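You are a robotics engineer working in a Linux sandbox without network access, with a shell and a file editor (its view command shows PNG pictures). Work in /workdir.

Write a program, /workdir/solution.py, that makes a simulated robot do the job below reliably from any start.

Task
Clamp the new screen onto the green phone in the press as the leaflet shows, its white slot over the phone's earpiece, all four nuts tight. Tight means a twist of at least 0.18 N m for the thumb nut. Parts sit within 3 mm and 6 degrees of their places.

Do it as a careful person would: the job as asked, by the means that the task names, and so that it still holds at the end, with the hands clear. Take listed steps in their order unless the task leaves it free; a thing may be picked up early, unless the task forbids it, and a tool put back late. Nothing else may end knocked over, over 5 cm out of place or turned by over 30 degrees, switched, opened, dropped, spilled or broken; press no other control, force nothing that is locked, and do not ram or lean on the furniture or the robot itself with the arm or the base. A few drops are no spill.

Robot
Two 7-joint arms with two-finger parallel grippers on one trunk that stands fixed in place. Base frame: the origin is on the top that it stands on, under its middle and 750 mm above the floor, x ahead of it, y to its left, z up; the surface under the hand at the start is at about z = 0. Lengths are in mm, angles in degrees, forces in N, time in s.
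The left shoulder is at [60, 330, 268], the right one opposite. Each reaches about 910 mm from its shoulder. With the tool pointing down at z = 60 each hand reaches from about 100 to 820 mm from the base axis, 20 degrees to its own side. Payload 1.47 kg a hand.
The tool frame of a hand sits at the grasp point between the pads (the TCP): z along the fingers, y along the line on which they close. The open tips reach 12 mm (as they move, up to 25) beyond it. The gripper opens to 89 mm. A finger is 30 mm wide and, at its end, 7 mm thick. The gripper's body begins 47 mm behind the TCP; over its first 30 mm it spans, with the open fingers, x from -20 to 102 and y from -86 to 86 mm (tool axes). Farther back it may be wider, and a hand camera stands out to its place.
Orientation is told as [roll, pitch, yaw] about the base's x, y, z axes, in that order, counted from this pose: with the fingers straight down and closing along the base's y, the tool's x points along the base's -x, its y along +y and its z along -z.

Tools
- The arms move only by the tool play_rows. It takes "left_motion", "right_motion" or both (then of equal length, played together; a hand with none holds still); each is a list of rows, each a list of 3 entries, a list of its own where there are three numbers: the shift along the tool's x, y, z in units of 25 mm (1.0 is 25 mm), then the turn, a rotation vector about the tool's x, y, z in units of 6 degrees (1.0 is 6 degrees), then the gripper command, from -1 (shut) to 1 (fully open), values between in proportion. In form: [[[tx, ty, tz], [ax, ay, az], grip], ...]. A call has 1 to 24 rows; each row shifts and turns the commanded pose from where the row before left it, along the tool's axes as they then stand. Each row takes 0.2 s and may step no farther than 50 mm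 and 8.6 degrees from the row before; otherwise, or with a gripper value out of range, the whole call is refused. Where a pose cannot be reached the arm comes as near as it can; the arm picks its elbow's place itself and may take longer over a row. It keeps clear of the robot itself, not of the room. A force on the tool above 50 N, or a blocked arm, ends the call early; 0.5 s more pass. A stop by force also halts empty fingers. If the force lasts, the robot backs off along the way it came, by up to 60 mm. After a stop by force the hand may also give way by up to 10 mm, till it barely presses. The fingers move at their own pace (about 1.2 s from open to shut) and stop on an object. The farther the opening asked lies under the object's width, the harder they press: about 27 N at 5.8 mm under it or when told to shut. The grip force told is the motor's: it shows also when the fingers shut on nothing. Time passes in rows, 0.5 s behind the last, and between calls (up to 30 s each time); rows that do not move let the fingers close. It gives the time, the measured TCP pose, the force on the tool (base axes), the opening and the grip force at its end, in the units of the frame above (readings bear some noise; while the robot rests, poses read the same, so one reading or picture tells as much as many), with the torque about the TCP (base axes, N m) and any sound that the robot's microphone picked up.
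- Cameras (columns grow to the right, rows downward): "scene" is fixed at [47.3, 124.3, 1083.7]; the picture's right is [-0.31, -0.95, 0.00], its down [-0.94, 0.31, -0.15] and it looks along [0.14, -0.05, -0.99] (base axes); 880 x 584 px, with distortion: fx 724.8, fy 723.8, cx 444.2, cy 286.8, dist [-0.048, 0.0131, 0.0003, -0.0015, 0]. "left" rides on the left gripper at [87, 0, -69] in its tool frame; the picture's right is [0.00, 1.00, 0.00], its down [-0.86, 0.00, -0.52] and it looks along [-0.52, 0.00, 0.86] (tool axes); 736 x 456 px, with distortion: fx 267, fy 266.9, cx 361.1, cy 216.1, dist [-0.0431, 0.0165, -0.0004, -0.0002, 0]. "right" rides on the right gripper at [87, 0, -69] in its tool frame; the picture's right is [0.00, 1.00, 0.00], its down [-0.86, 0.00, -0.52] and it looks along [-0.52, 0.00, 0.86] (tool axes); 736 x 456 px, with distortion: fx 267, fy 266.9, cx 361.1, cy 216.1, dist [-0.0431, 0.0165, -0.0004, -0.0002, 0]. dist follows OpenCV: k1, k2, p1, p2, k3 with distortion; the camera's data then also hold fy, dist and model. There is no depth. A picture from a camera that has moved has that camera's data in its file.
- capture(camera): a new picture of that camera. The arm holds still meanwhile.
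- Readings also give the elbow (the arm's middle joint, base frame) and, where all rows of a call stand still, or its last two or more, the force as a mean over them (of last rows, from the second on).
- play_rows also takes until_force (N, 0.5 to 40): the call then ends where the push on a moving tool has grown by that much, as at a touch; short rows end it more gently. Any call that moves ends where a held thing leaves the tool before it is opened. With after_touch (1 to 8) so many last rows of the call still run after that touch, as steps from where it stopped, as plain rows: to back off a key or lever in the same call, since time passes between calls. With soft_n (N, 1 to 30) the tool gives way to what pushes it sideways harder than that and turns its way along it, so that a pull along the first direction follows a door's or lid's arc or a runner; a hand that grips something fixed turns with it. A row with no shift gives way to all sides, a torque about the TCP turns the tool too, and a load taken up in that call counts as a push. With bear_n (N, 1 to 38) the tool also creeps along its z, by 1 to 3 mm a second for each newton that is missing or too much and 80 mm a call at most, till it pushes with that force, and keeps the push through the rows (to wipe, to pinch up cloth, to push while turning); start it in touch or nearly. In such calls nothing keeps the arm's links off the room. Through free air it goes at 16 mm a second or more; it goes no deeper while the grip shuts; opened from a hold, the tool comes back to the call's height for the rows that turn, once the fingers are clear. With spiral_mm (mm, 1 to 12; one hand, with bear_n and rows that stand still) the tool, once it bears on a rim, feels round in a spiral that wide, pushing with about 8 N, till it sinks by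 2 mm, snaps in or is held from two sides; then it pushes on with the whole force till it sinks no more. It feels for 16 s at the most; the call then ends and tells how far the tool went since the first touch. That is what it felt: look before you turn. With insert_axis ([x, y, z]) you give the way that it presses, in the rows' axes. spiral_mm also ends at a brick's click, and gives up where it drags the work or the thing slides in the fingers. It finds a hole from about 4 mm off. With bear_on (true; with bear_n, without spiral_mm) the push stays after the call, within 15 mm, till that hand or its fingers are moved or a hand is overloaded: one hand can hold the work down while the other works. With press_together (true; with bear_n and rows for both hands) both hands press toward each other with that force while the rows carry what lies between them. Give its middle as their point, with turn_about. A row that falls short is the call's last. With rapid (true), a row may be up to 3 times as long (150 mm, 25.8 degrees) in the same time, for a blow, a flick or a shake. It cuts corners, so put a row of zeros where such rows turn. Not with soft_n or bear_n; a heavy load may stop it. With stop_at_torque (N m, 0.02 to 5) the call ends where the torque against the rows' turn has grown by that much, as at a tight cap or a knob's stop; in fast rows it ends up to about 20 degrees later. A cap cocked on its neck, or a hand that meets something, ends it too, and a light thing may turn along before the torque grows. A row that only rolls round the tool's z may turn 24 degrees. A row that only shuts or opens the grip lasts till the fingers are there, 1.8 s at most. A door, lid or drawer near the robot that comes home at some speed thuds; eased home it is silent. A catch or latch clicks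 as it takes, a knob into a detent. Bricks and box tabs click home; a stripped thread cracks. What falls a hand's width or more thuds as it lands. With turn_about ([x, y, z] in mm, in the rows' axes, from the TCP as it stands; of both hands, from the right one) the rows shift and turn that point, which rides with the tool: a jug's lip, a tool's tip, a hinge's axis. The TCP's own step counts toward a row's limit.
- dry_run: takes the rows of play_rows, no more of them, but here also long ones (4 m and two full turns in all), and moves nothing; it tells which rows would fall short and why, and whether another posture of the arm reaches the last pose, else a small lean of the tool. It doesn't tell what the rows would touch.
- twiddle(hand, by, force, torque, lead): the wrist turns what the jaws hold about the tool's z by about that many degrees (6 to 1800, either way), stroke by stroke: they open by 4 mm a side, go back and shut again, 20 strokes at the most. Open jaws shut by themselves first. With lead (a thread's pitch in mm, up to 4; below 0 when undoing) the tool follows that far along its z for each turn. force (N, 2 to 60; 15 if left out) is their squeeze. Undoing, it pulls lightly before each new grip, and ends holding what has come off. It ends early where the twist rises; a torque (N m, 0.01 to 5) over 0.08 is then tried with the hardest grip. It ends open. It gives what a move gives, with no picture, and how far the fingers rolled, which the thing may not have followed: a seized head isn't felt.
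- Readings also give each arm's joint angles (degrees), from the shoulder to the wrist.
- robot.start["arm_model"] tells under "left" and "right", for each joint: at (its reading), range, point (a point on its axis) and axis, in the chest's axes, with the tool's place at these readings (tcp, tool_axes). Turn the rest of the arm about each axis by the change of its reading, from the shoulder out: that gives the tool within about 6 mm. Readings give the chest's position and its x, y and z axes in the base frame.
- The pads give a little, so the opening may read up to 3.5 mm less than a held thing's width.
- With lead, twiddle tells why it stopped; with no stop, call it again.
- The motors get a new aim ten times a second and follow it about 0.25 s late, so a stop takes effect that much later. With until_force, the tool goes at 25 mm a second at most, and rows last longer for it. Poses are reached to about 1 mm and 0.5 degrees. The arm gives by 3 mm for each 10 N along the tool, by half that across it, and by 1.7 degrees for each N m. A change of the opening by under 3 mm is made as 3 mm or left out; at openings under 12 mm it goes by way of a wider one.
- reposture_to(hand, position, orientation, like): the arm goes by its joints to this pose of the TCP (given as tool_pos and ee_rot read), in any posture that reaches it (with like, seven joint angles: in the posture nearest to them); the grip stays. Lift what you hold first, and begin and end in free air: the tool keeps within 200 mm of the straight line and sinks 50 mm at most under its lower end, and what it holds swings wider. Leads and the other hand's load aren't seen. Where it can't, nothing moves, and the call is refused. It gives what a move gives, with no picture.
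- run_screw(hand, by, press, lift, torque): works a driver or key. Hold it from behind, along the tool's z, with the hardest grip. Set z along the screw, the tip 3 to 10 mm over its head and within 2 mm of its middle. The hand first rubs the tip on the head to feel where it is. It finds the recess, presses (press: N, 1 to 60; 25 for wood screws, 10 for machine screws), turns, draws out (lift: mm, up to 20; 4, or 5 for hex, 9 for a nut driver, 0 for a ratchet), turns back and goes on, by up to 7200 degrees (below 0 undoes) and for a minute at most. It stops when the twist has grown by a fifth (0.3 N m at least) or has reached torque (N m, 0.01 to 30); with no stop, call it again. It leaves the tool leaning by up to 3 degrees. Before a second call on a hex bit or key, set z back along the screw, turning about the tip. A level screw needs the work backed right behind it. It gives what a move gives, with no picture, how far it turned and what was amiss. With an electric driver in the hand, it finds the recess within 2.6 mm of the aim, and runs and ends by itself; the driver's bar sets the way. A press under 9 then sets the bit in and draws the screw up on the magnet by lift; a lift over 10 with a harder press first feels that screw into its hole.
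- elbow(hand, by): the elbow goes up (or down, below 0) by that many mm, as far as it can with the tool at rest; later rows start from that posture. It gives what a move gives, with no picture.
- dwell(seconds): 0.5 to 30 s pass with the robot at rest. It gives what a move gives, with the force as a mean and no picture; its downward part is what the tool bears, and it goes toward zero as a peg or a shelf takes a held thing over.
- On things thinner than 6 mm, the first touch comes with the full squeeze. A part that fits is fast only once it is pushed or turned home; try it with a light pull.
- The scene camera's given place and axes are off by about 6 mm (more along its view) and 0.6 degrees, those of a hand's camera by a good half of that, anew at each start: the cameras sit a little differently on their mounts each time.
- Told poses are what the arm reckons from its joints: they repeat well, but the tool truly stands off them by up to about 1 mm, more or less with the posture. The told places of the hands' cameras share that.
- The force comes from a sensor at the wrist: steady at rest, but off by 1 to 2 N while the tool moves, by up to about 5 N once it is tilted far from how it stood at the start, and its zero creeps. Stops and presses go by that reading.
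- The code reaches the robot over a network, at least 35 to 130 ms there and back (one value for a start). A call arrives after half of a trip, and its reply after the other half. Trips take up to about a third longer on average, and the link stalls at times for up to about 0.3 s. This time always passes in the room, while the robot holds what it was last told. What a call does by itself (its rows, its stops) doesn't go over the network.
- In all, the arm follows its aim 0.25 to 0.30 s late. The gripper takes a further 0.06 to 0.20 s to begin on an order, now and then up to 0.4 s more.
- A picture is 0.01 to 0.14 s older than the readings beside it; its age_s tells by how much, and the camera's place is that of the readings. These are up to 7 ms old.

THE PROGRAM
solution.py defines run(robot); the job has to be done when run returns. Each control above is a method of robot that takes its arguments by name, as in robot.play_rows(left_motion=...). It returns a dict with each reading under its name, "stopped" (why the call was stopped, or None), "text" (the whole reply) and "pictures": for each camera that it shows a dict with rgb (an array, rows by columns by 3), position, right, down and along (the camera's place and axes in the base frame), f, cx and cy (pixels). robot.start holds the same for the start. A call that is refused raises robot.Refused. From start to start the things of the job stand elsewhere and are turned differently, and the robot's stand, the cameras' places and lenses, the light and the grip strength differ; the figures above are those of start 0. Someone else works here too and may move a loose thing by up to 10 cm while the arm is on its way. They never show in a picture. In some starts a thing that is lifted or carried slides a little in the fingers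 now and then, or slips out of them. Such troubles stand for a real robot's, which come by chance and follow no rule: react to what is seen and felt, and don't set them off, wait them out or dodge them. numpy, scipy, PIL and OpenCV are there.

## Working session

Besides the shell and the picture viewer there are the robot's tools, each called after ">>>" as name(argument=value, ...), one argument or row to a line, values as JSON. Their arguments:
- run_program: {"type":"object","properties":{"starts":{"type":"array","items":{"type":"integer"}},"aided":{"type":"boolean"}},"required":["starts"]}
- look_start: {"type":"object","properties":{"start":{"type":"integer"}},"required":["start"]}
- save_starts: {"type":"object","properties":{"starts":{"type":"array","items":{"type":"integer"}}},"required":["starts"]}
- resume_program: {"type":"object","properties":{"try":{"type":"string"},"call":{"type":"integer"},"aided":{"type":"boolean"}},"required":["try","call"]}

Start 0 reads:
time_s: 0.0
left_tool_pos: [397.2, 319.8, 307.0]
left_ee_rot: [0.0, 0.0, 0.0]
left_wrist_force: [0.0, 0.0, 0.0]
left_torque: [0.0, 0.0, 0.0]
left_gripper_width: 88.8
left_finger_force: 0.0
left_joint angles: [76.3, -53.2, -48.6, 127.1, -37.0, 93.5, -140.5]
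left_elbow: [47.9, 547.0, 471.0]
right_tool_pos: [460.9, -45.2, 251.0]
right_ee_rot: [0.0, 0.0, 0.0]
right_wrist_force: [0.0, 0.0, 0.0]
right_torque: [0.0, 0.0, 0.0]
right_gripper_width: 88.8
right_finger_force: 0.1
right_joint angles: [21.3, 3.5, 14.4, 109.1, -1.0, 67.5, -143.9]
right_elbow: [119.2, -292.9, 557.1]
chest position: [0.1, -0.1, 267.7]
chest axes: [[1.0, 0.0, 0.0], [0.0, 1.0, 0.0], [0.0, 0.0, 1.0]]
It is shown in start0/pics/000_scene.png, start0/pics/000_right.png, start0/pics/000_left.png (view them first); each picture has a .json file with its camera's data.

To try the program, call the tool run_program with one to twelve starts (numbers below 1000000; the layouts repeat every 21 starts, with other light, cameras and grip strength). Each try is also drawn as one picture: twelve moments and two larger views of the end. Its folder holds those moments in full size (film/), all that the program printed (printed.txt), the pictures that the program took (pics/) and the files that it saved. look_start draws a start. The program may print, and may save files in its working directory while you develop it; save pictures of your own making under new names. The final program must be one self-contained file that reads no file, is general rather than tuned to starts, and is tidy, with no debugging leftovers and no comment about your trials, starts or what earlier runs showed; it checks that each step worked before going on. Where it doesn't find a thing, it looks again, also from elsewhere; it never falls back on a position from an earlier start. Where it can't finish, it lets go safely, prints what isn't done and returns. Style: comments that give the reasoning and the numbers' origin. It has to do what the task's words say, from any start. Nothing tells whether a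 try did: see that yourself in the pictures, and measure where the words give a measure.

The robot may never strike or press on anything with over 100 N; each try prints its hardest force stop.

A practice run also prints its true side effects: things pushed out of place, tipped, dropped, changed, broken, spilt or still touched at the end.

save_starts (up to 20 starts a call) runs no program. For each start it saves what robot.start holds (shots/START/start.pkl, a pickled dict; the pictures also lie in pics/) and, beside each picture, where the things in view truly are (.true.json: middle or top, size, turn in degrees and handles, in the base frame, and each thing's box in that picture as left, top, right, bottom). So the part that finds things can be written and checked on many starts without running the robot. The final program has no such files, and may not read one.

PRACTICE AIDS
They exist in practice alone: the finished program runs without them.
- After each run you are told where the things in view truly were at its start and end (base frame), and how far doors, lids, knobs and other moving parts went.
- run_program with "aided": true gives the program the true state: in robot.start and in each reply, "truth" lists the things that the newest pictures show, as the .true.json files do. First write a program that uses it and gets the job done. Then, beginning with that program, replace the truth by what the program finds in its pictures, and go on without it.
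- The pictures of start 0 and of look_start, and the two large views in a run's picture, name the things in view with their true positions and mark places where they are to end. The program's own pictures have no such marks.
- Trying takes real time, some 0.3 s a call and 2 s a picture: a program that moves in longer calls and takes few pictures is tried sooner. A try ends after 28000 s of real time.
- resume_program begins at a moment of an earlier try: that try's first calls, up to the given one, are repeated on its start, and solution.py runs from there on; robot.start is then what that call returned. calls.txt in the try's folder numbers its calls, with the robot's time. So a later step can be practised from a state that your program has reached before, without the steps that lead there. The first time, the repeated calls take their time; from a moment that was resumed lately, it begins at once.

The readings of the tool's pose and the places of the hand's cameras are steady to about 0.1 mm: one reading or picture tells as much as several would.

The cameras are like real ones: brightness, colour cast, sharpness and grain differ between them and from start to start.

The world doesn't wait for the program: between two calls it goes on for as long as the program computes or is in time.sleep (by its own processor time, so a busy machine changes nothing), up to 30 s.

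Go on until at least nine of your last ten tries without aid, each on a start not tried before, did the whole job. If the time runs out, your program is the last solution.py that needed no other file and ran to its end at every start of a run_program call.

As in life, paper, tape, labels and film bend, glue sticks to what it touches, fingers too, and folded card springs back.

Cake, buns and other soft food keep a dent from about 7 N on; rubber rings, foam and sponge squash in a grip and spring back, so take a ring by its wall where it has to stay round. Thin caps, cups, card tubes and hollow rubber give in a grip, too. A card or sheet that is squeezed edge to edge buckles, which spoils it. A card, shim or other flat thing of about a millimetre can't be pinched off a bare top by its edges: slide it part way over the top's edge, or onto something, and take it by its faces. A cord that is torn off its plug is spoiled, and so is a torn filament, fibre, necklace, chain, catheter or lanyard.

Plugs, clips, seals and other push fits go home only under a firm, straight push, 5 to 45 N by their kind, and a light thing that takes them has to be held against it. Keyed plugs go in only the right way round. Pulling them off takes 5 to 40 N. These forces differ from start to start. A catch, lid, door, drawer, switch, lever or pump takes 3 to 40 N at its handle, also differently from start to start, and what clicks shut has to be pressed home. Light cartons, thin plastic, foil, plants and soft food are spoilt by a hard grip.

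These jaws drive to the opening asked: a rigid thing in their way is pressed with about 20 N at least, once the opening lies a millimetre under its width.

```bash
cd /workdir; ls -laR . | head -50; nproc; python3 --version; cat start0/pics/*.json
```

```text
.:
total 16
drwxr-xr-x  4 agent agent 4096 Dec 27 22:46 .
drwxr-xr-x 22 root  root  4096 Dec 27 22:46 ..
drwxr-xr-x  2 agent agent 4096 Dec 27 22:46 pics
drwxr-xr-x  3 agent agent 4096 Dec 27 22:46 start0

./pics:
total 8
drwxr-xr-x 2 agent agent 4096 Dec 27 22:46 .
drwxr-xr-x 4 agent agent 4096 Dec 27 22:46 ..

./start0:
total 12
drwxr-xr-x 3 agent agent 4096 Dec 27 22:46 .
drwxr-xr-x 4 agent agent 4096 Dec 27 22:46 ..
drwxr-xr-x 2 agent agent 4096 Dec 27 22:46 pics

./start0/pics:
total 1604
drwxr-xr-x 2 agent agent   4096 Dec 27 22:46 .
drwxr-xr-x 3 agent agent   4096 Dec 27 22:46 ..
-rw-r--r-- 1 agent agent    272 Jan  1  1970 000_left.json
-rw-r--r-- 1 agent agent 509411 Jan  1  1970 000_left.png
-rw-r--r-- 1 agent agent    274 Jan  1  1970 000_right.json
-rw-r--r-- 1 agent agent 477397 Jan  1  1970 000_right.png
-rw-r--r-- 1 agent agent    271 Jan  1  1970 000_scene.json
-rw-r--r-- 1 agent agent 627505 Jan  1  1970 000_scene.png
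2
Python 3.13.15
{"position": [310.1, 319.7, 377.1], "right": [0.0009, 1.0, 0.0004], "down": [0.8562, -0.001, 0.5167], "along": [0.5167, -0.0001, -0.8562], "f": 267.0, "cx": 361.1, "cy": 216.1, "fy": 266.9, "dist": [-0.0431, 0.0165, -0.0004, -0.0002, 0], "model": "radial", "age_s": 0.024}{"position": [374.6, -45.8, 320.8], "right": [0.0006, 1.0, -0.0007], "down": [0.8567, -0.0002, 0.5158], "along": [0.5158, -0.0008, -0.8567], "f": 267.0, "cx": 361.1, "cy": 216.1, "fy": 266.9, "dist": [-0.0431, 0.0165, -0.0004, -0.0002, 0], "model": "radial", "age_s": 0.022}{"position": [47.3, 124.3, 1083.7], "right": [-0.3104, -0.9506, 0.0], "down": [-0.94, 0.3069, -0.149], "along": [0.1416, -0.0462, -0.9888], "f": 724.8, "cx": 444.2, "cy": 286.8, "fy": 723.8, "dist": [-0.048, 0.0131, 0.0003, -0.0015, 0], "model": "radial", "age_s": 0.027}
```

View /workdir/start0/pics/000_scene.png

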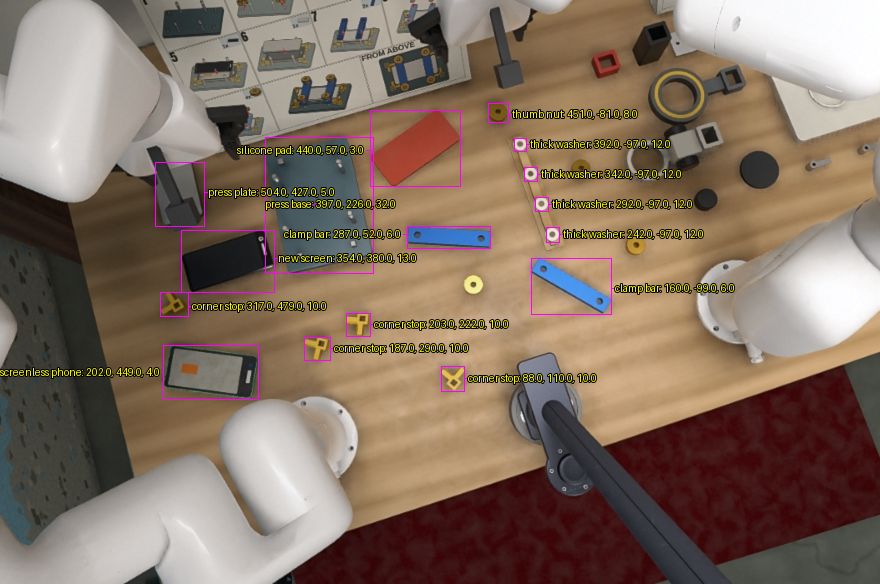

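View /workdir/start0/pics/000_right.png

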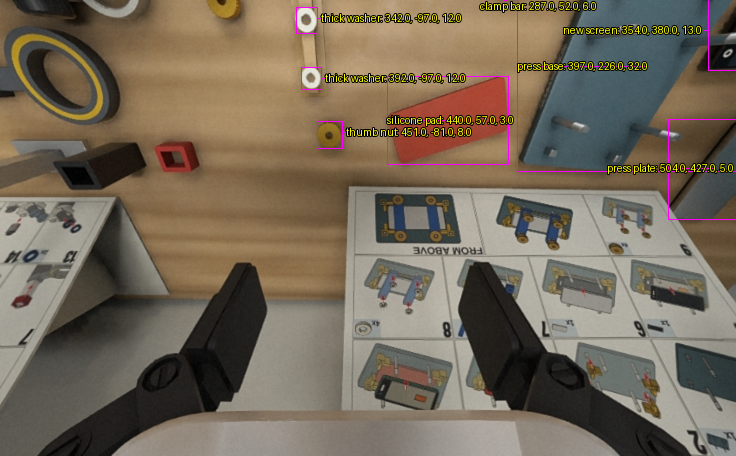

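View /workdir/start0/pics/000_left.png

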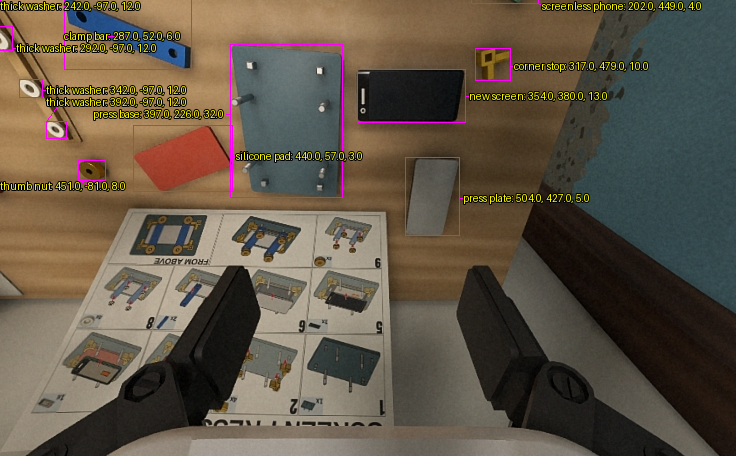

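>>> save_starts(
  starts=[0,1,2,3,4,5,6,7,8,9,10,11,12,13,14,15,16,17,18,19],
)

```text
shots/0: start.pkl, pics/000_scene.true.json, pics/000_right.true.json, pics/000_left.true.json
shots/1: start.pkl, pics/000_scene.true.json, pics/000_right.true.json, pics/000_left.true.json
shots/2: start.pkl, pics/000_scene.true.json, pics/000_right.true.json, pics/000_left.true.json
shots/3: start.pkl, pics/000_scene.true.json, pics/000_right.true.json, pics/000_left.true.json
shots/4: start.pkl, pics/000_scene.true.json, pics/000_right.true.json, pics/000_left.true.json
shots/5: start.pkl, pics/000_scene.true.json, pics/000_right.true.json, pics/000_left.true.json
shots/6: start.pkl, pics/000_scene.true.json, pics/000_right.true.json, pics/000_left.true.json
shots/7: start.pkl, pics/000_scene.true.json, pics/000_right.true.json, pics/000_left.true.json
shots/8: start.pkl, pics/000_scene.true.json, pics/000_right.true.json, pics/000_left.true.json
shots/9: start.pkl, pics/000_scene.true.json, pics/000_right.true.json, pics/000_left.true.json
shots/10: start.pkl, pics/000_scene.true.json, pics/000_right.true.json, pics/000_left.true.json
shots/11: start.pkl, pics/000_scene.true.json, pics/000_right.true.json, pics/000_left.true.json
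shots/12: start.pkl, pics/000_scene.true.json, pics/000_right.true.json, pics/000_left.true.json
shots/13: start.pkl, pics/000_scene.true.json, pics/000_right.true.json, pics/000_left.true.json
shots/14: start.pkl, pics/000_scene.true.json, pics/000_right.true.json, pics/000_left.true.json
shots/15: start.pkl, pics/000_scene.true.json, pics/000_right.true.json, pics/000_left.true.json
shots/16: start.pkl, pics/000_scene.true.json, pics/000_right.true.json, pics/000_left.true.json
shots/17: start.pkl, pics/000_scene.true.json, pics/000_right.true.json, pics/000_left.true.json
shots/18: start.pkl, pics/000_scene.true.json, pics/000_right.true.json, pics/000_left.true.json
shots/19: start.pkl, pics/000_scene.true.json, pics/000_right.true.json, pics/000_left.true.json
```

```bash
cd /workdir; ls -R shots | head -40; cat shots/0/pics/*scene*.true.json 2>/dev/null | head -100
```

```text
shots:
0
1
10
11
12
13
14
15
16
17
18
19
2
3
4
5
6
7
8
9

shots/0:
pics
start.pkl

shots/0/pics:
000_left.json
000_left.png
000_left.true.json
000_right.json
000_right.png
000_right.true.json
000_scene.json
000_scene.png
000_scene.true.json

shots/1:
pics
start.pkl
{"time_s": 0.0, "things": [{"name": "press base", "centre": [397.0, 226.0, 32.0], "size": [190.0, 130.0, 64.0], "yaw": -5.0, "tilt": 0, "foot_top_z": [0.0, 64.0], "box": [265, 137, 373, 273]}, {"name": "corner stop", "centre": [88.0, 110.0, 10.0], "size": [32.0, 32.0, 19.0], "yaw": 123.0, "tilt": 0, "foot_top_z": [0.0, 19.0], "box": [441, 366, 464, 391]}, {"name": "corner stop", "centre": [187.0, 290.0, 10.0], "size": [32.0, 32.0, 19.0], "yaw": -121.0, "tilt": 0, "foot_top_z": [0.0, 19.0], "box": [304, 337, 330, 360]}, {"name": "corner stop", "centre": [317.0, 479.0, 10.0], "size": [32.0, 32.0, 19.0], "yaw": -166.0, "tilt": 0, "foot_top_z":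 [0.0, 19.0], "box": [160, 292, 188, 316]}, {"name": "corner stop", "centre": [203.0, 222.0, 10.0], "size": [32.0, 32.0, 19.0], "yaw": -112.0, "tilt": 0, "foot_top_z": [0.0, 19.0], "box": [346, 313, 370, 336]}, {"name": "silicone pad", "centre": [440.0, 57.0, 3.0], "size": [132.0, 62.0, 6.0], "yaw": -71.0, "tilt": 0, "foot_top_z": [0.0, 6.0], "box": [370, 110, 460, 186]}, {"name": "screenless phone", "centre": [202.0, 449.0, 4.0], "size": [134.0, 64.0, 8.0], "yaw": -115.0, "tilt": 0, "foot_top_z": [0.0, 8.0], "box": [163, 345, 258, 399]}, {"name": "new screen", "centre": [354.0, 380.0, 13.0], "size": [131.0, 61.0, 2.0], "yaw": -90.0, "tilt": 0, "foot_top_z": [12.0, 14.0], "box": [181, 230, 274, 292]}, {"name": "press plate", "centre": [504.0, 427.0, 5.0], "size": [132.0, 62.0, 10.0], "yaw": 178.0, "tilt": 0, "foot_top_z": [0.0, 10.0], "box": [155, 162, 204, 226]}, {"name": "clamp bar", "centre": [287.0, 52.0, 6.0], "size": [24.0, 124.0, 12.0], "yaw": 159.0, "tilt": 0, "foot_top_z": [0.0, 12.0], "box": [407, 226, 490, 248]}, {"name": "clamp bar", "centre": [160.0, -99.0, 6.0], "size": [24.0, 124.0, 12.0], "yaw": 131.0, "tilt": 0, "foot_top_z": [0.0, 12.0], "box": [531, 258, 611, 314]}, {"name": "thick washer", "centre": [242.0, -97.0, 12.0], "size": [20.0, 20.0, 4.0], "yaw": -90.0, "tilt": 0, "foot_top_z": [10.0, 14.0], "box": [546, 227, 559, 242]}, {"name": "thick washer", "centre": [292.0, -97.0, 12.0], "size": [20.0, 20.0, 4.0], "yaw": -90.0, "tilt": 0, "foot_top_z": [10.0, 14.0], "box": [535, 197, 548, 211]}, {"name": "thick washer", "centre": [342.0, -97.0, 12.0], "size": [20.0, 20.0, 4.0], "yaw": -90.0, "tilt": 0, "foot_top_z": [10.0, 14.0], "box": [524, 167, 537, 181]}, {"name": "thick washer", "centre": [392.0, -97.0, 12.0], "size": [20.0, 20.0, 4.0], "yaw": -90.0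, "tilt": 0, "foot_top_z": [10.0, 14.0], "box": [514, 138, 526, 151]}, {"name": "thumb nut", "centre": [451.0, -81.0, 8.0], "size": [28.0, 27.0, 16.0], "yaw": 16.0, "tilt": 0, "foot_top_z": [0.0, 16.0], "box": [488, 103, 508, 122]}]}
```

```bash
cd /workdir; cat > show_truth.py <<'E'
import json,sys
for s in sys.argv[1:]:
    print('== start',s)
    seen={}
    for c in ['scene','left','right']:
        for t in json.load(open(f'shots/{s}/pics/000_{c}.true.json'))['things']:
            k=(t['name'],tuple(t['centre']))
            seen.setdefault(k,[t,[]])[1].append(c)
    for k,(t,cs) in sorted(seen.items()):
        print(t['name'],t['centre'],t['size'],t['yaw'],t['foot_top_z'],cs,{a:b for a,b in t.items() if a not in('name','centre','size','yaw','tilt','foot_top_z','box')})
E
python3 show_truth.py 0 1 2; python3 -c "
import pickle
d=pickle.load(open('shots/0/start.pkl','rb'))
for k,v in d.items():
    if k=='pictures': print({a:list(b.keys()) for a,b in v.items()})
    else: print(k,v)
"
```

```text
== start 0
clamp bar [160.0, -99.0, 6.0] [24.0, 124.0, 12.0] 131.0 [0.0, 12.0] ['scene', 'left', 'right'] {}
clamp bar [287.0, 52.0, 6.0] [24.0, 124.0, 12.0] 159.0 [0.0, 12.0] ['scene', 'left', 'right'] {}
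corner stop [88.0, 110.0, 10.0] [32.0, 32.0, 19.0] 123.0 [0.0, 19.0] ['scene', 'left', 'right'] {}
corner stop [187.0, 290.0, 10.0] [32.0, 32.0, 19.0] -121.0 [0.0, 19.0] ['scene', 'left', 'right'] {}
corner stop [203.0, 222.0, 10.0] [32.0, 32.0, 19.0] -112.0 [0.0, 19.0] ['scene', 'left', 'right'] {}
corner stop [317.0, 479.0, 10.0] [32.0, 32.0, 19.0] -166.0 [0.0, 19.0] ['scene', 'left', 'right'] {}
new screen [354.0, 380.0, 13.0] [131.0, 61.0, 2.0] -90.0 [12.0, 14.0] ['scene', 'left', 'right'] {}
press base [397.0, 226.0, 32.0] [190.0, 130.0, 64.0] -5.0 [0.0, 64.0] ['scene', 'left', 'right'] {}
press plate [504.0, 427.0, 5.0] [132.0, 62.0, 10.0] 178.0 [0.0, 10.0] ['scene', 'left', 'right'] {}
screenless phone [202.0, 449.0, 4.0] [134.0, 64.0, 8.0] -115.0 [0.0, 8.0] ['scene', 'left', 'right'] {}
silicone pad [440.0, 57.0, 3.0] [132.0, 62.0, 6.0] -71.0 [0.0, 6.0] ['scene', 'left', 'right'] {}
thick washer [242.0, -97.0, 12.0] [20.0, 20.0, 4.0] -90.0 [10.0, 14.0] ['scene', 'left', 'right'] {}
thick washer [292.0, -97.0, 12.0] [20.0, 20.0, 4.0] -90.0 [10.0, 14.0] ['scene', 'left', 'right'] {}
thick washer [342.0, -97.0, 12.0] [20.0, 20.0, 4.0] -90.0 [10.0, 14.0] ['scene', 'left', 'right'] {}
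thick washer [392.0, -97.0, 12.0] [20.0, 20.0, 4.0] -90.0 [10.0, 14.0] ['scene', 'left', 'right'] {}
thumb nut [451.0, -81.0, 8.0] [28.0, 27.0, 16.0] 16.0 [0.0, 16.0] ['scene', 'left', 'right'] {}
== start 1
clamp bar [68.0, 203.0, 6.0] [24.0, 124.0, 12.0] -108.0 [0.0, 12.0] ['scene', 'left', 'right'] {}
clamp bar [337.0, 225.0, 6.0] [24.0, 124.0, 12.0] -90.0 [0.0, 12.0] ['scene', 'left', 'right'] {}
corner stop [174.0, 385.0, 10.0] [32.0, 32.0, 19.0] -38.0 [0.0, 19.0] ['scene', 'left', 'right'] {}
corner stop [181.0, 451.0, 10.0] [32.0, 32.0, 19.0] 180.0 [0.0, 19.0] ['scene', 'left', 'right'] {}
corner stop [303.0, 169.0, 10.0] [32.0, 32.0, 19.0] -65.0 [0.0, 19.0] ['scene', 'left', 'right'] {}
corner stop [435.0, 65.0, 10.0] [32.0, 32.0, 19.0] -86.0 [0.0, 19.0] ['scene', 'left', 'right'] {}
new screen [354.0, 580.0, 13.0] [131.0, 61.0, 2.0] -90.0 [12.0, 14.0] ['scene', 'left', 'right'] {}
press base [345.0, 363.0, 32.0] [190.0, 130.0, 64.0] 140.0 [0.0, 64.0] ['scene', 'left', 'right'] {}
press plate [440.0, 581.0, 5.0] [132.0, 62.0, 10.0] -111.0 [0.0, 10.0] ['scene', 'left', 'right'] {}
silicone pad [462.0, 165.0, 3.0] [132.0, 62.0, 6.0] -88.0 [0.0, 6.0] ['scene', 'left', 'right'] {}
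thick washer [242.0, 103.0, 12.0] [20.0, 20.0, 4.0] -90.0 [10.0, 14.0] ['scene', 'left', 'right'] {}
thick washer [306.0, 103.0, 12.0] [20.0, 20.0, 4.0] -92.0 [10.0, 14.0] ['scene', 'left', 'right'] {}
thick washer [342.0, 103.0, 12.0] [20.0, 20.0, 4.0] -90.0 [10.0, 14.0] ['scene', 'left', 'right'] {}
thick washer [392.0, 103.0, 12.0] [20.0, 20.0, 4.0] -90.0 [10.0, 14.0] ['scene', 'left', 'right'] {}
thumb nut [82.0, 62.0, 8.0] [28.0, 27.0, 16.0] 100.0 [0.0, 16.0] ['scene', 'left', 'right'] {}
thumb nut [377.0, -67.0, 8.0] [28.0, 27.0, 16.0] 98.0 [0.0, 16.0] ['scene', 'left', 'right'] {}
== start 2
clamp bar [130.0, 79.0, 6.0] [24.0, 124.0, 12.0] -40.0 [0.0, 12.0] ['scene', 'left', 'right'] {}
clamp bar [284.0, 97.0, 6.0] [24.0, 124.0, 12.0] -9.0 [0.0, 12.0] ['scene', 'left', 'right'] {}
corner stop [126.0, -75.0, 10.0] [32.0, 32.0, 19.0] 42.0 [0.0, 19.0] ['scene', 'left', 'right'] {}
corner stop [162.0, 297.0, 10.0] [32.0, 32.0, 19.0] -167.0 [0.0, 19.0] ['scene', 'left', 'right'] {}
corner stop [225.0, 346.0, 10.0] [32.0, 32.0, 19.0] 98.0 [0.0, 19.0] ['scene', 'left', 'right'] {}
corner stop [460.0, 73.0, 10.0] [32.0, 32.0, 19.0] 16.0 [0.0, 19.0] ['scene', 'left', 'right'] {}
new screen [354.0, 480.0, 13.0] [131.0, 61.0, 2.0] -90.0 [12.0, 14.0] ['scene', 'left', 'right'] {}
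press base [361.0, 297.0, 32.0] [190.0, 130.0, 64.0] -99.0 [0.0, 64.0] ['scene', 'left', 'right'] {}
press plate [477.0, 603.0, 5.0] [132.0, 62.0, 10.0] 44.0 [0.0, 10.0] ['scene', 'left', 'right'] {}
screenless phone [224.0, 536.0, 4.0] [134.0, 64.0, 8.0] -131.0 [0.0, 8.0] ['scene', 'left', 'right'] {}
silicone pad [556.0, -25.0, 3.0] [132.0, 62.0, 6.0] 74.0 [0.0, 6.0] ['scene', 'left', 'right'] {}
thick washer [242.0, 3.0, 12.0] [20.0, 20.0, 4.0] -90.0 [10.0, 14.0] ['scene', 'left', 'right'] {}
thick washer [292.0, 3.0, 12.0] [20.0, 20.0, 4.0] -90.0 [10.0, 14.0] ['scene', 'left', 'right'] {}
thick washer [342.0, 3.0, 12.0] [20.0, 20.0, 4.0] -90.0 [10.0, 14.0] ['scene', 'left', 'right'] {}
thick washer [392.0, 3.0, 12.0] [20.0, 20.0, 4.0] -90.0 [10.0, 14.0] ['scene', 'left', 'right'] {}
thumb nut [235.0, -173.0, 8.0] [28.0, 27.0, 16.0] 39.0 [0.0, 16.0] ['scene', 'left', 'right'] {}
stopped None
text time_s: 0.0
left_tool_pos: [397.2, 319.8, 307.0]
left_ee_rot: [0.0, 0.0, 0.0]
left_wrist_force: [0.0, 0.0, 0.0]
left_torque: [0.0, 0.0, 0.0]
left_gripper_width: 88.8
left_finger_force: 0.0
left_joint angles: [76.3, -53.2, -48.6, 127.1, -37.0, 93.5, -140.5]
left_elbow: [47.9, 547.0, 471.0]
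right_tool_pos: [460.9, -45.2, 251.0]
right_ee_rot: [0.0, 0.0, 0.0]
right_wrist_force: [0.0, 0.0, 0.0]
right_torque: [0.0, 0.0, 0.0]
right_gripper_width: 88.8
right_finger_force: 0.1
right_joint angles: [21.3, 3.5, 14.4, 109.1, -1.0, 67.5, -143.9]
right_elbow: [119.2, -292.9, 557.1]
chest position: [0.1, -0.1, 267.7]
chest axes: [[1.0, 0.0, 0.0], [0.0, 1.0, 0.0], [0.0, 0.0, 1.0]]
time_s 0.0
left_tool_pos [397.2, 319.8, 307.0]
left_ee_rot [0.0, 0.0, 0.0]
left_wrist_force [0.0, 0.0, 0.0]
left_torque [0.0, 0.0, 0.0]
left_gripper_width 88.8
left_finger_force 0.0
left_joint angles [76.3, -53.2, -48.6, 127.1, -37.0, 93.5, -140.5]
left_elbow [47.9, 547.0, 471.0]
right_tool_pos [460.9, -45.2, 251.0]
right_ee_rot [0.0, 0.0, 0.0]
right_wrist_force [0.0, 0.0, 0.0]
right_torque [0.0, 0.0, 0.0]
right_gripper_width 88.8
right_finger_force 0.1
right_joint angles [21.3, 3.5, 14.4, 109.1, -1.0, 67.5, -143.9]
right_elbow [119.2, -292.9, 557.1]
chest position [0.1, -0.1, 267.7]
chest axes [[1.0, 0.0, 0.0], [0.0, 1.0, 0.0], [0.0, 0.0, 1.0]]
{'scene': ['position', 'right', 'down', 'along', 'f', 'cx', 'cy', 'fy', 'dist', 'model', 'age_s', 'rgb'], 'right': ['position', 'right', 'down', 'along', 'f', 'cx', 'cy', 'fy', 'dist', 'model', 'age_s', 'rgb'], 'left': ['position', 'right', 'down', 'along', 'f', 'cx', 'cy', 'fy', 'dist', 'model', 'age_s', 'rgb']}
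arm_model {'left': {'at': [76.34, -53.18, -48.64, 127.12, -37.04, 93.45, -140.54], 'range': [[-175.0, 175.0], [-116.0, 118.0], [-175.0, 175.0], [-3.0, 181.0], [-175.0, 175.0], [-95.0, 178.0], [-175.0, 175.0]], 'point': [[60.0, 330.0, 0.0], [60.0, 330.0, 0.0], [4.6, 557.9, 175.6], [47.8, 547.0, 203.4], [338.4, 367.9, 285.8], [338.4, 367.9, 285.8], [397.1, 319.6, 188.8]], 'axis': [[0.0, 0.0, -1.0], [0.9717, 0.2361, 0.0], [0.189, -0.7779, -0.5993], [0.536, 0.5931, -0.6008], [-0.7702, 0.635, -0.0602], [0.6361, 0.7716, 0.0006], [-0.0003, -0.0005, 1.0]], 'slides': [False, False, False, False, False, False, False], 'tcp': [397.1, 319.7, 39.0], 'tool_axes': [[-1.0, 0.0007, -0.0003], [0.0007, 1.0, 0.0005], [0.0003, 0.0005, -1.0]]}, 'right': {'at': [21.35, 3.48, 14.43, 109.13, -0.95, 67.54, -143.87], 'range': [[-175.0, 175.0], [-116.0, 118.0], [-175.0, 175.0], [-3.0, 181.0], [-175.0, 175.0], [-95.0, 178.0], [-175.0, 175.0]], 'point': [[60.0, -330.0, 0.0], [60.0, -330.0, 0.0], [76.6, -323.5, 292.5], [119.1, -292.9, 289.4], [399.4, -89.9, 229.9], [399.4, -89.9, 229.9], [460.8, -45.2, 132.9]], 'axis': [[0.0, 0.0, 1.0], [-0.364, 0.9314, 0.0], [0.0566, 0.0221, 0.9982], [-0.5842, 0.8115, 0.0151], [0.7464, 0.5445, -0.3827], [-0.5894, 0.8078, -0.0002], [-0.0005, -0.0006, -1.0]], 'slides': [False, False, False, False, False, False, False], 'tcp': [460.7, -45.3, -16.9], 'tool_axes': [[-1.0, 0.0003, 0.0005], [0.0003, 1.0, -0.0006], [-0.0005, -0.0006, -1.0]]}}
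```

```bash
cd /workdir; python3 -c "
from PIL import Image
for g in range(5):
    im=Image.new('RGB',(1760,1168))
    for i in range(4):
        im.paste(Image.open(f'shots/{g*4+i}/pics/000_scene.png'),((i%2)*880,(i//2)*584))
    im.save(f'/tmp/m{g}.png')
"
```

```text
(no output)
```

View /tmp/m0.png

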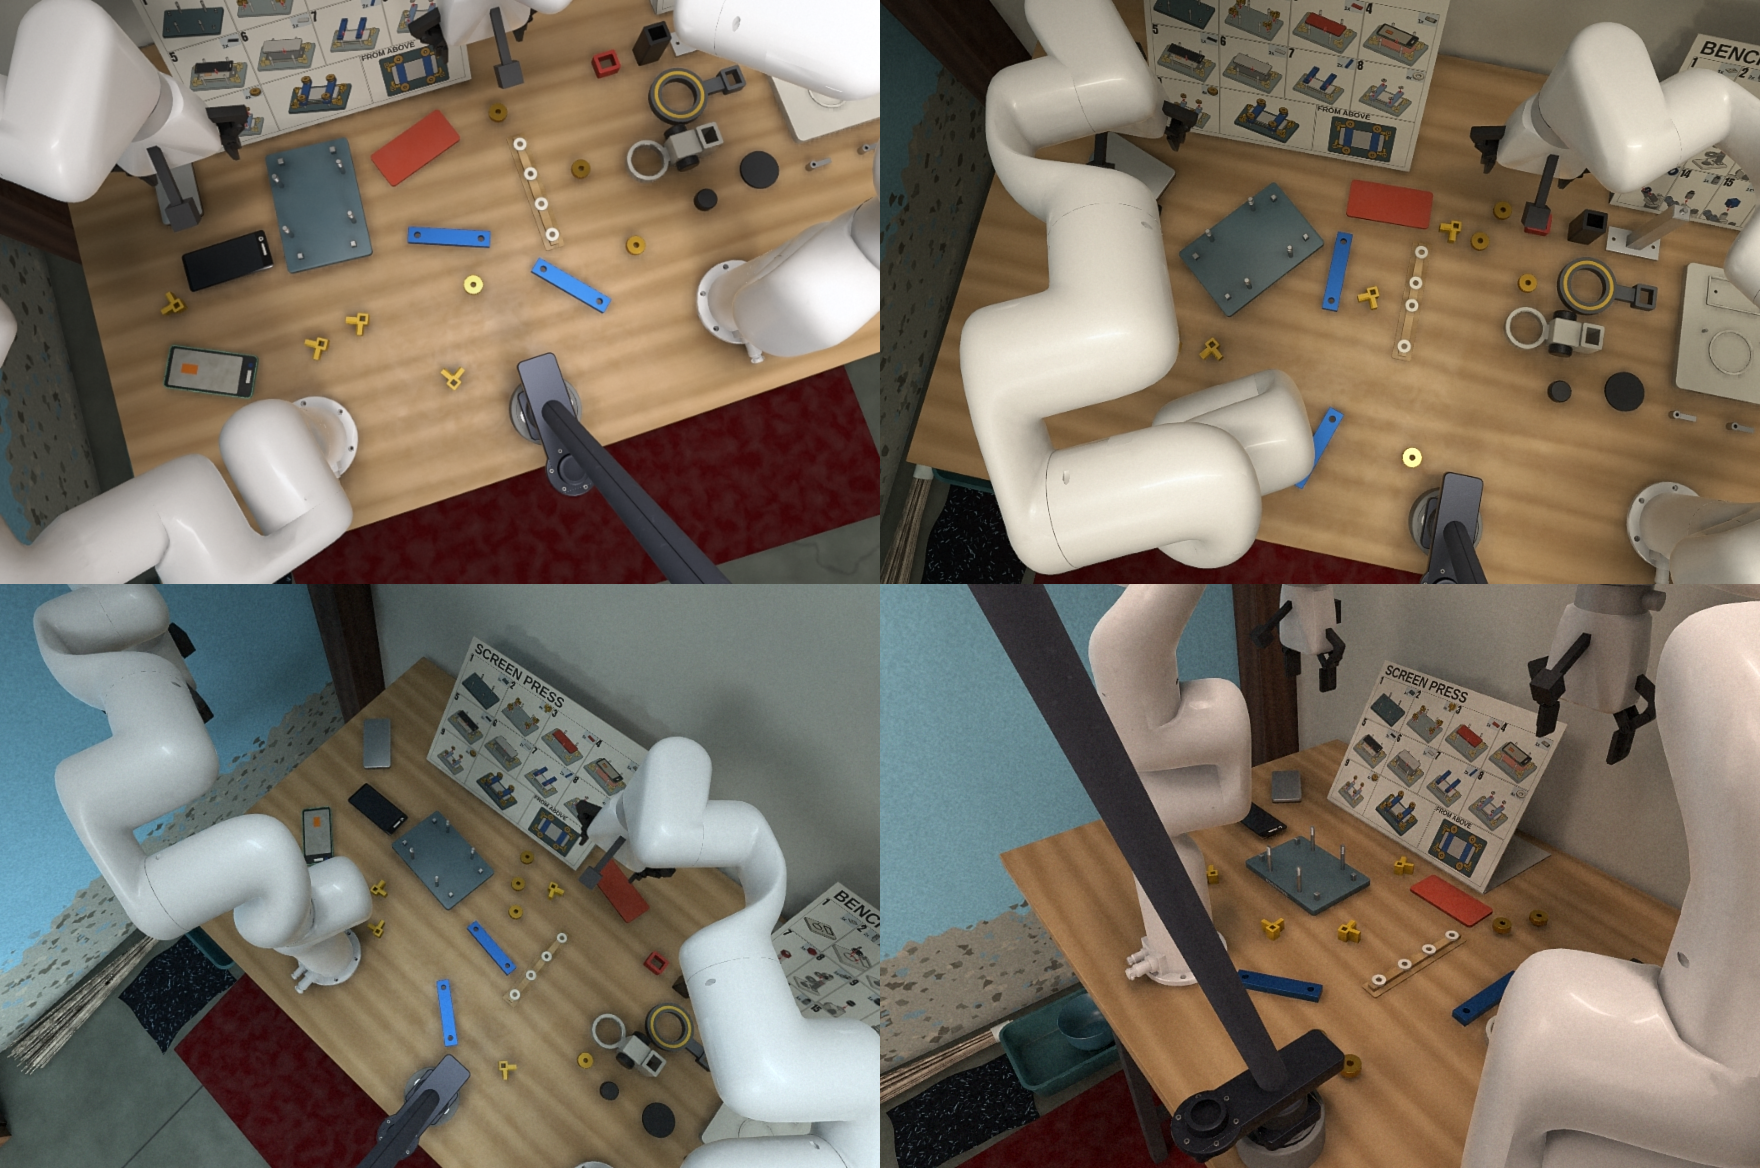

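View /tmp/m1.png

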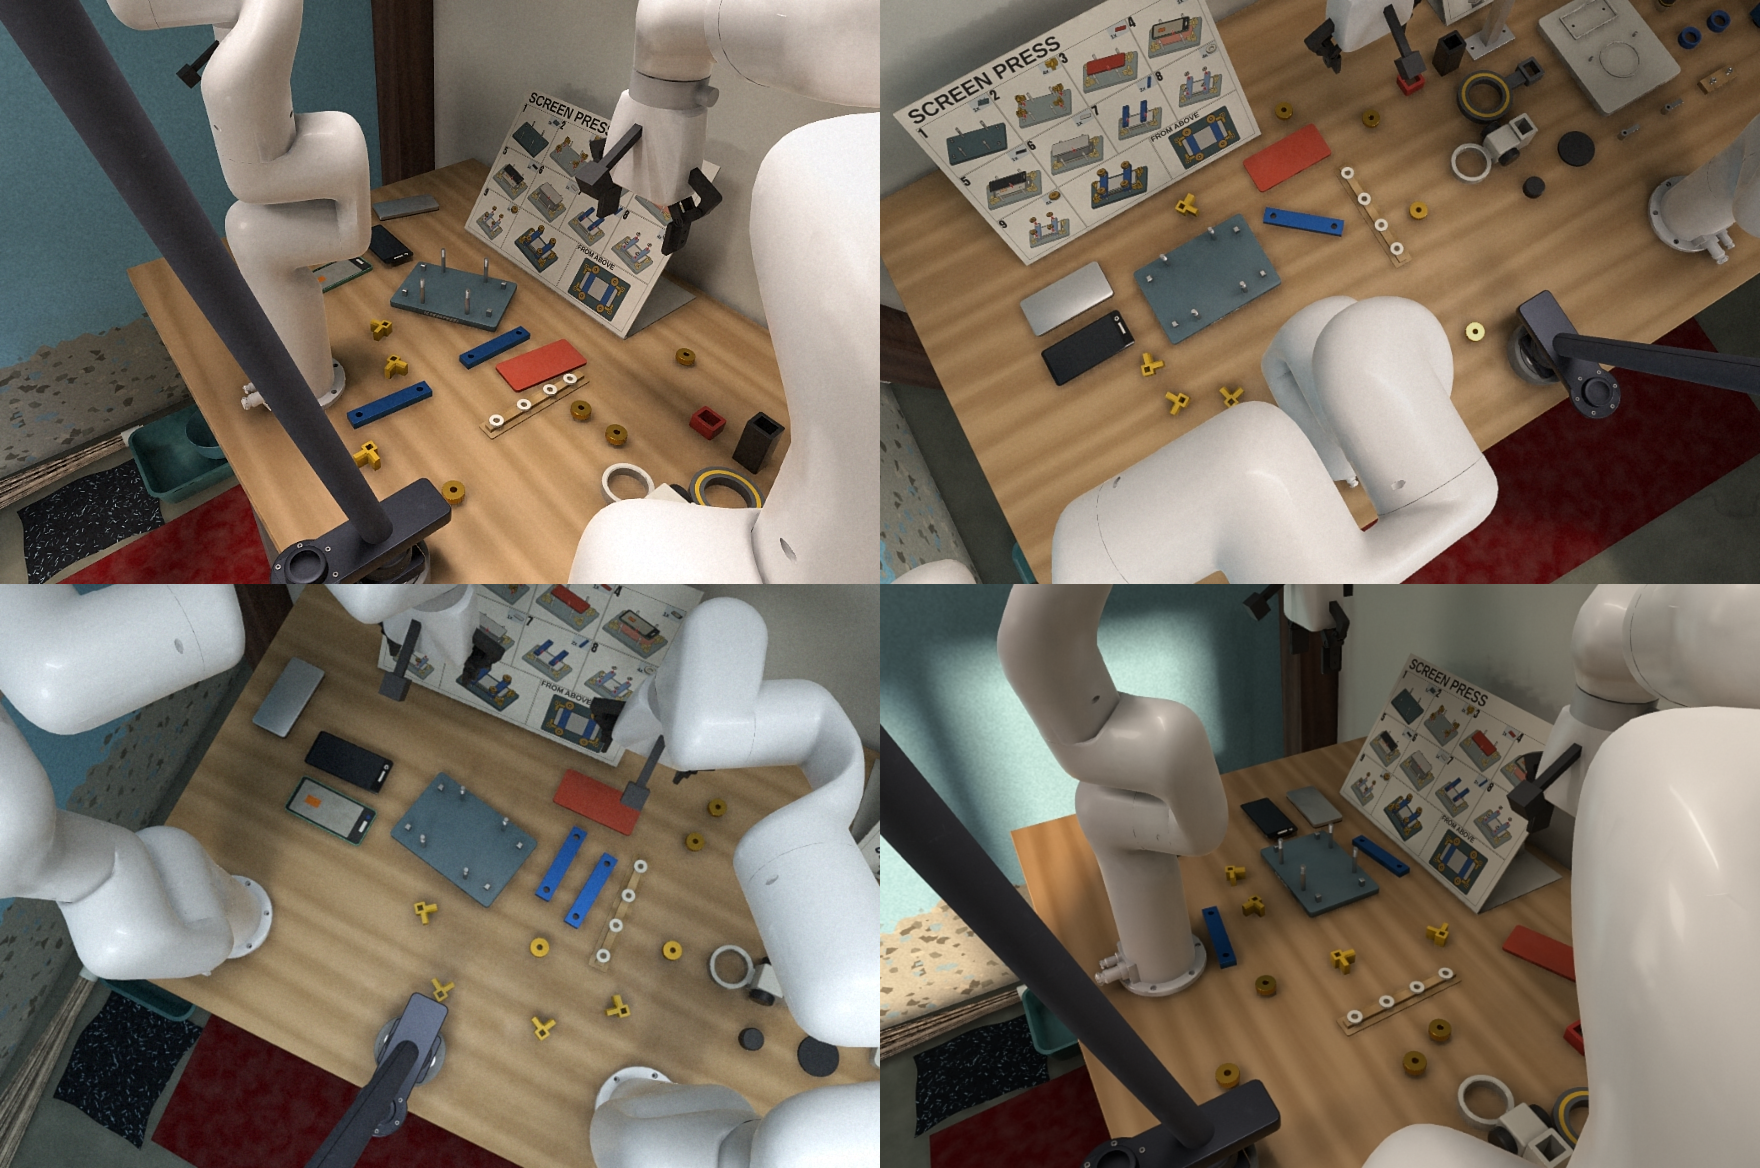

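View /tmp/m2.png

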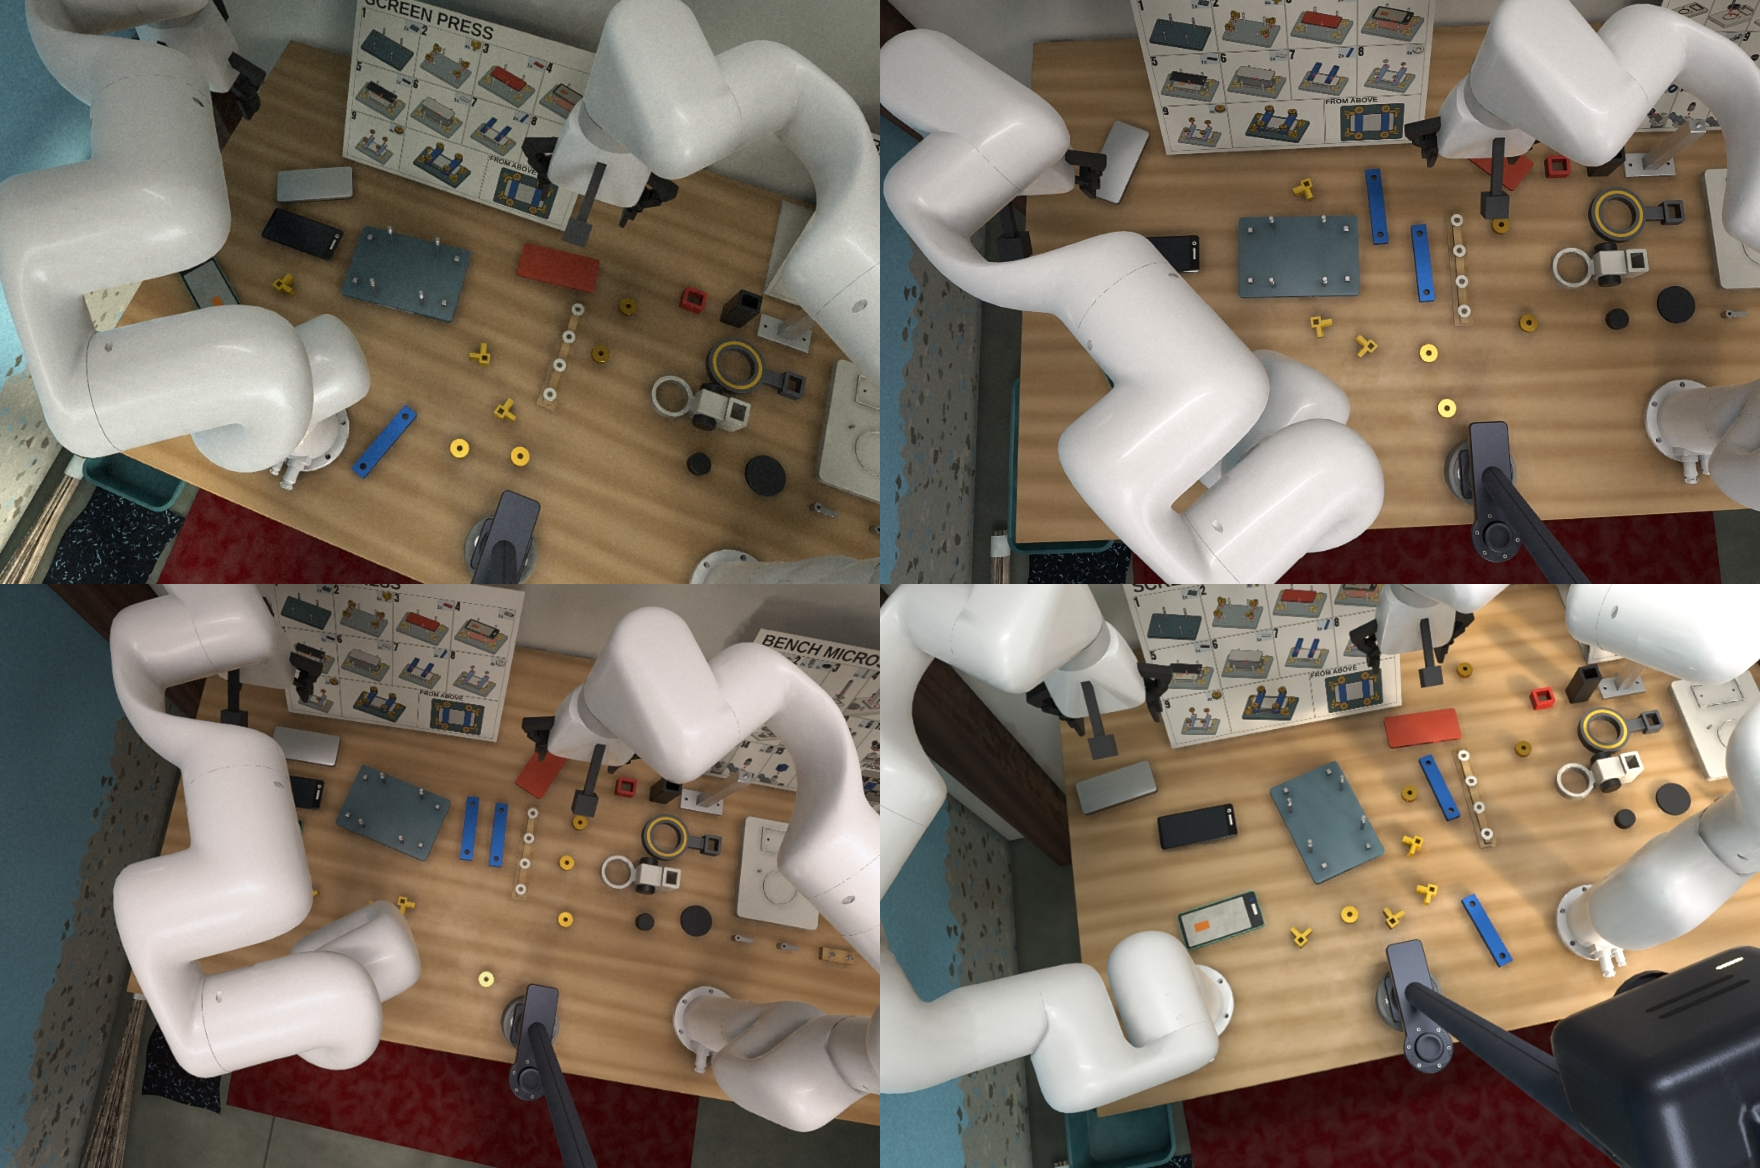

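```bash
cd /workdir; python3 -c "
import pickle,json,numpy as np
for s in range(20):
    d=pickle.load(open(f'shots/{s}/start.pkl','rb'))
    p=d['pictures']
    seen={}
    for c in ['scene','left','right']:
        for t in json.load(open(f'shots/{s}/pics/000_{c}.true.json'))['things']:
            seen[(t['name'],tuple(t['centre']))]=t
    b=[t for t in seen.values() if t['name']=='press base']
    sc=[t for t in seen.values() if t['name']=='new screen']
    print(s,d['left_tool_pos'],d['left_ee_rot'],d['right_tool_pos'],'cam',p['scene']['position'],p['scene']['rgb'].shape,p['left']['rgb'].shape,round(p['left']['f']),'base',[(t['centre'],t['yaw']) for t in b],[(t['centre'],t['yaw']) for t in sc],d['arm_model']['left']['point'][0],d['chest position'])
"
```

```text
0 [397.2, 319.8, 307.0] [0.0, 0.0, 0.0] [460.9, -45.2, 251.0] cam [  47.3  124.3 1083.7] (584, 880, 3) (456, 736, 3) 267 base [([397.0, 226.0, 32.0], -5.0)] [([354.0, 380.0, 13.0], -90.0)] [60.0, 330.0, 0.0] [0.1, -0.1, 267.7]
1 [405.9, 497.0, 265.0] [0.1, -0.1, 0.0] [462.2, 12.1, 245.2] cam [  82.4  205.7 1099.8] (584, 880, 3) (456, 736, 3) 267 base [([345.0, 363.0, 32.0], 140.0)] [([354.0, 580.0, 13.0], -90.0)] [60.0, 330.0, 0.0] [0.0, 0.0, 267.9]
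2 [186.3, 709.9, 350.1] [0.0, 0.1, -0.1] [461.7, 27.7, 286.2] cam [  38.6   13.7 1075. ] (584, 880, 3) (456, 736, 3) 267 base [([361.0, 297.0, 32.0], -99.0)] [([354.0, 480.0, 13.0], -90.0)] [60.0, 330.0, 0.0] [0.1, 0.0, 268.0]
3 [435.2, 503.1, 299.5] [0.1, 0.0, 0.0] [462.6, 9.5, 345.2] cam [-208.4 -351.   648.2] (584, 880, 3) (456, 736, 3) 267 base [([325.0, 378.0, 32.0], -88.0)] [([354.0, 580.0, 13.0], -90.0)] [60.0, 330.0, 0.0] [-0.0, 0.0, 268.1]
4 [185.9, 710.2, 270.1] [0.0, -0.1, 0.4] [388.8, 45.7, 304.0] cam [-164.7 -333.3  679.1] (584, 880, 3) (456, 736, 3) 267 base [([368.0, 370.0, 32.0], -57.0)] [([349.0, 575.0, 13.0], -92.0)] [60.0, 330.0, 0.0] [-0.1, 0.2, 268.0]
5 [68.9, 730.6, 307.7] [0.1, 0.1, -0.1] [460.6, 45.5, 245.8] cam [  53.9  366.1 1091.1] (584, 880, 3) (456, 736, 3) 267 base [([357.0, 375.0, 32.0], -90.0)] [([354.0, 580.0, 13.0], -90.0)] [60.0, 330.0, 0.0] [0.1, 0.2, 268.0]
6 [433.0, 164.6, 291.7] [0.0, 0.0, 0.0] [448.7, -116.7, 244.0] cam [  26.5  -39.5 1073.6] (584, 880, 3) (456, 736, 3) 267 base [([318.0, 65.0, 32.0], 77.0)] [([354.0, 280.0, 13.0], -90.0)] [60.0, 330.0, 0.0] [0.1, 0.1, 268.1]
7 [407.7, 496.1, 337.7] [0.0, 0.0, 0.0] [462.8, 20.0, 263.7] cam [ -55.1 -322.1  657.3] (584, 880, 3) (456, 736, 3) 267 base [([357.0, 399.0, 32.0], -91.0)] [([354.0, 580.0, 13.0], -90.0)] [60.0, 330.0, 0.0] [-0.0, 0.2, 268.1]
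8 [361.8, 529.2, 350.8] [0.2, -0.1, -0.1] [387.8, 55.1, 342.3] cam [ -36.1   72.1 1008.1] (584, 880, 3) (456, 736, 3) 267 base [([353.0, 287.0, 32.0], 96.0)] [([354.0, 480.0, 13.0], -90.0)] [60.0, 330.0, 0.0] [0.1, 0.0, 267.9]
9 [359.9, 530.7, 349.1] [0.0, 0.0, 0.0] [389.1, 43.2, 326.2] cam [  79.7  221.3 1114.4] (584, 880, 3) (456, 736, 3) 267 base [([344.0, 258.0, 32.0], -91.0)] [([354.0, 480.0, 13.0], -90.0)] [60.0, 330.0, 0.0] [0.1, 0.2, 268.0]
10 [419.9, 476.6, 338.1] [0.1, 0.1, -0.1] [388.8, 45.8, 347.9] cam [  98.   182.7 1051.7] (584, 880, 3) (456, 736, 3) 267 base [([346.0, 318.0, 32.0], -103.0)] [([353.0, 526.0, 13.0], -88.0)] [60.0, 330.0, 0.0] [-0.2, -0.1, 268.1]
11 [392.2, 321.1, 325.9] [-0.1, 0.1, 0.1] [455.3, -83.3, 246.9] cam [-105.3  148.6 1074.8] (584, 880, 3) (456, 736, 3) 267 base [([321.0, 64.0, 32.0], 14.0)] [([354.0, 280.0, 13.0], -90.0)] [60.0, 330.0, 0.0] [0.1, -0.1, 268.0]
12 [463.1, 5.0, 256.6] [0.0, 0.0, 0.1] [430.7, -419.0, 334.0] cam [ 111.3   87.  1045.1] (584, 880, 3) (456, 736, 3) 267 base [([148.0, -111.0, 32.0], 175.0)] [([354.0, 180.0, 13.0], -90.0)] [60.0, 330.0, 0.0] [-0.1, 0.2, 268.0]
13 [433.5, 502.0, 333.8] [0.0, -0.1, 0.0] [503.5, 32.8, 274.1] cam [  54.9   61.4 1122.7] (584, 880, 3) (456, 736, 3) 267 base [([321.0, 293.0, 32.0], -81.0)] [([354.0, 480.0, 13.0], -90.0)] [60.0, 330.0, 0.0] [0.1, -0.1, 268.1]
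14 [439.5, 471.1, 315.4] [0.0, 0.0, 0.0] [462.6, 20.2, 299.4] cam [-441.  -423.3  336.8] (584, 880, 3) (456, 736, 3) 267 base [([394.0, 256.0, 32.0], 79.0)] [([354.0, 480.0, 13.0], -90.0)] [60.0, 330.0, 0.0] [0.1, -0.2, 267.9]
15 [446.7, 473.9, 246.7] [0.0, 0.0, 0.0] [462.7, 1.2, 275.5] cam [  94.2   62.  1031.8] (584, 880, 3) (456, 736, 3) 267 base [([375.0, 291.0, 32.0], -146.0)] [([354.0, 480.0, 13.0], -90.0)] [60.0, 330.0, 0.0] [-0.0, 0.1, 268.0]
16 [450.3, 481.2, 302.5] [0.1, -0.1, 0.0] [462.7, 9.1, 259.1] cam [  66.   100.9 1126.9] (584, 880, 3) (456, 736, 3) 267 base [([397.0, 264.0, 32.0], -100.0)] [([354.0, 480.0, 13.0], -90.0)] [60.0, 330.0, 0.0] [-0.2, -0.0, 267.9]
17 [381.8, 396.1, 306.3] [0.1, 0.0, -0.1] [461.0, 39.3, 267.8] cam [-103.2   34.2  783.3] (584, 880, 3) (456, 736, 3) 267 base [([326.0, 244.0, 32.0], -11.0)] [([304.0, 430.0, 13.0], -90.0)] [60.0, 330.0, 0.0] [-0.1, 0.1, 268.0]
18 [186.2, 710.1, 327.6] [0.1, 0.0, 0.0] [462.3, 14.9, 341.3] cam [-240.3 -265.7  654.8] (584, 880, 3) (456, 736, 3) 267 base [([299.0, 378.0, 32.0], -92.0)] [([302.0, 583.0, 13.0], -94.0)] [60.0, 330.0, 0.0] [0.1, 0.0, 268.0]
19 [436.2, 467.6, 320.9] [0.0, 0.0, 0.2] [497.7, 26.1, 309.3] cam [ -29.4  116.2 1055.9] (584, 880, 3) (456, 736, 3) 267 base [([349.0, 284.0, 32.0], -90.0)] [([354.0, 480.0, 13.0], -90.0)] [60.0, 330.0, 0.0] [0.0, -0.0, 268.1]
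```

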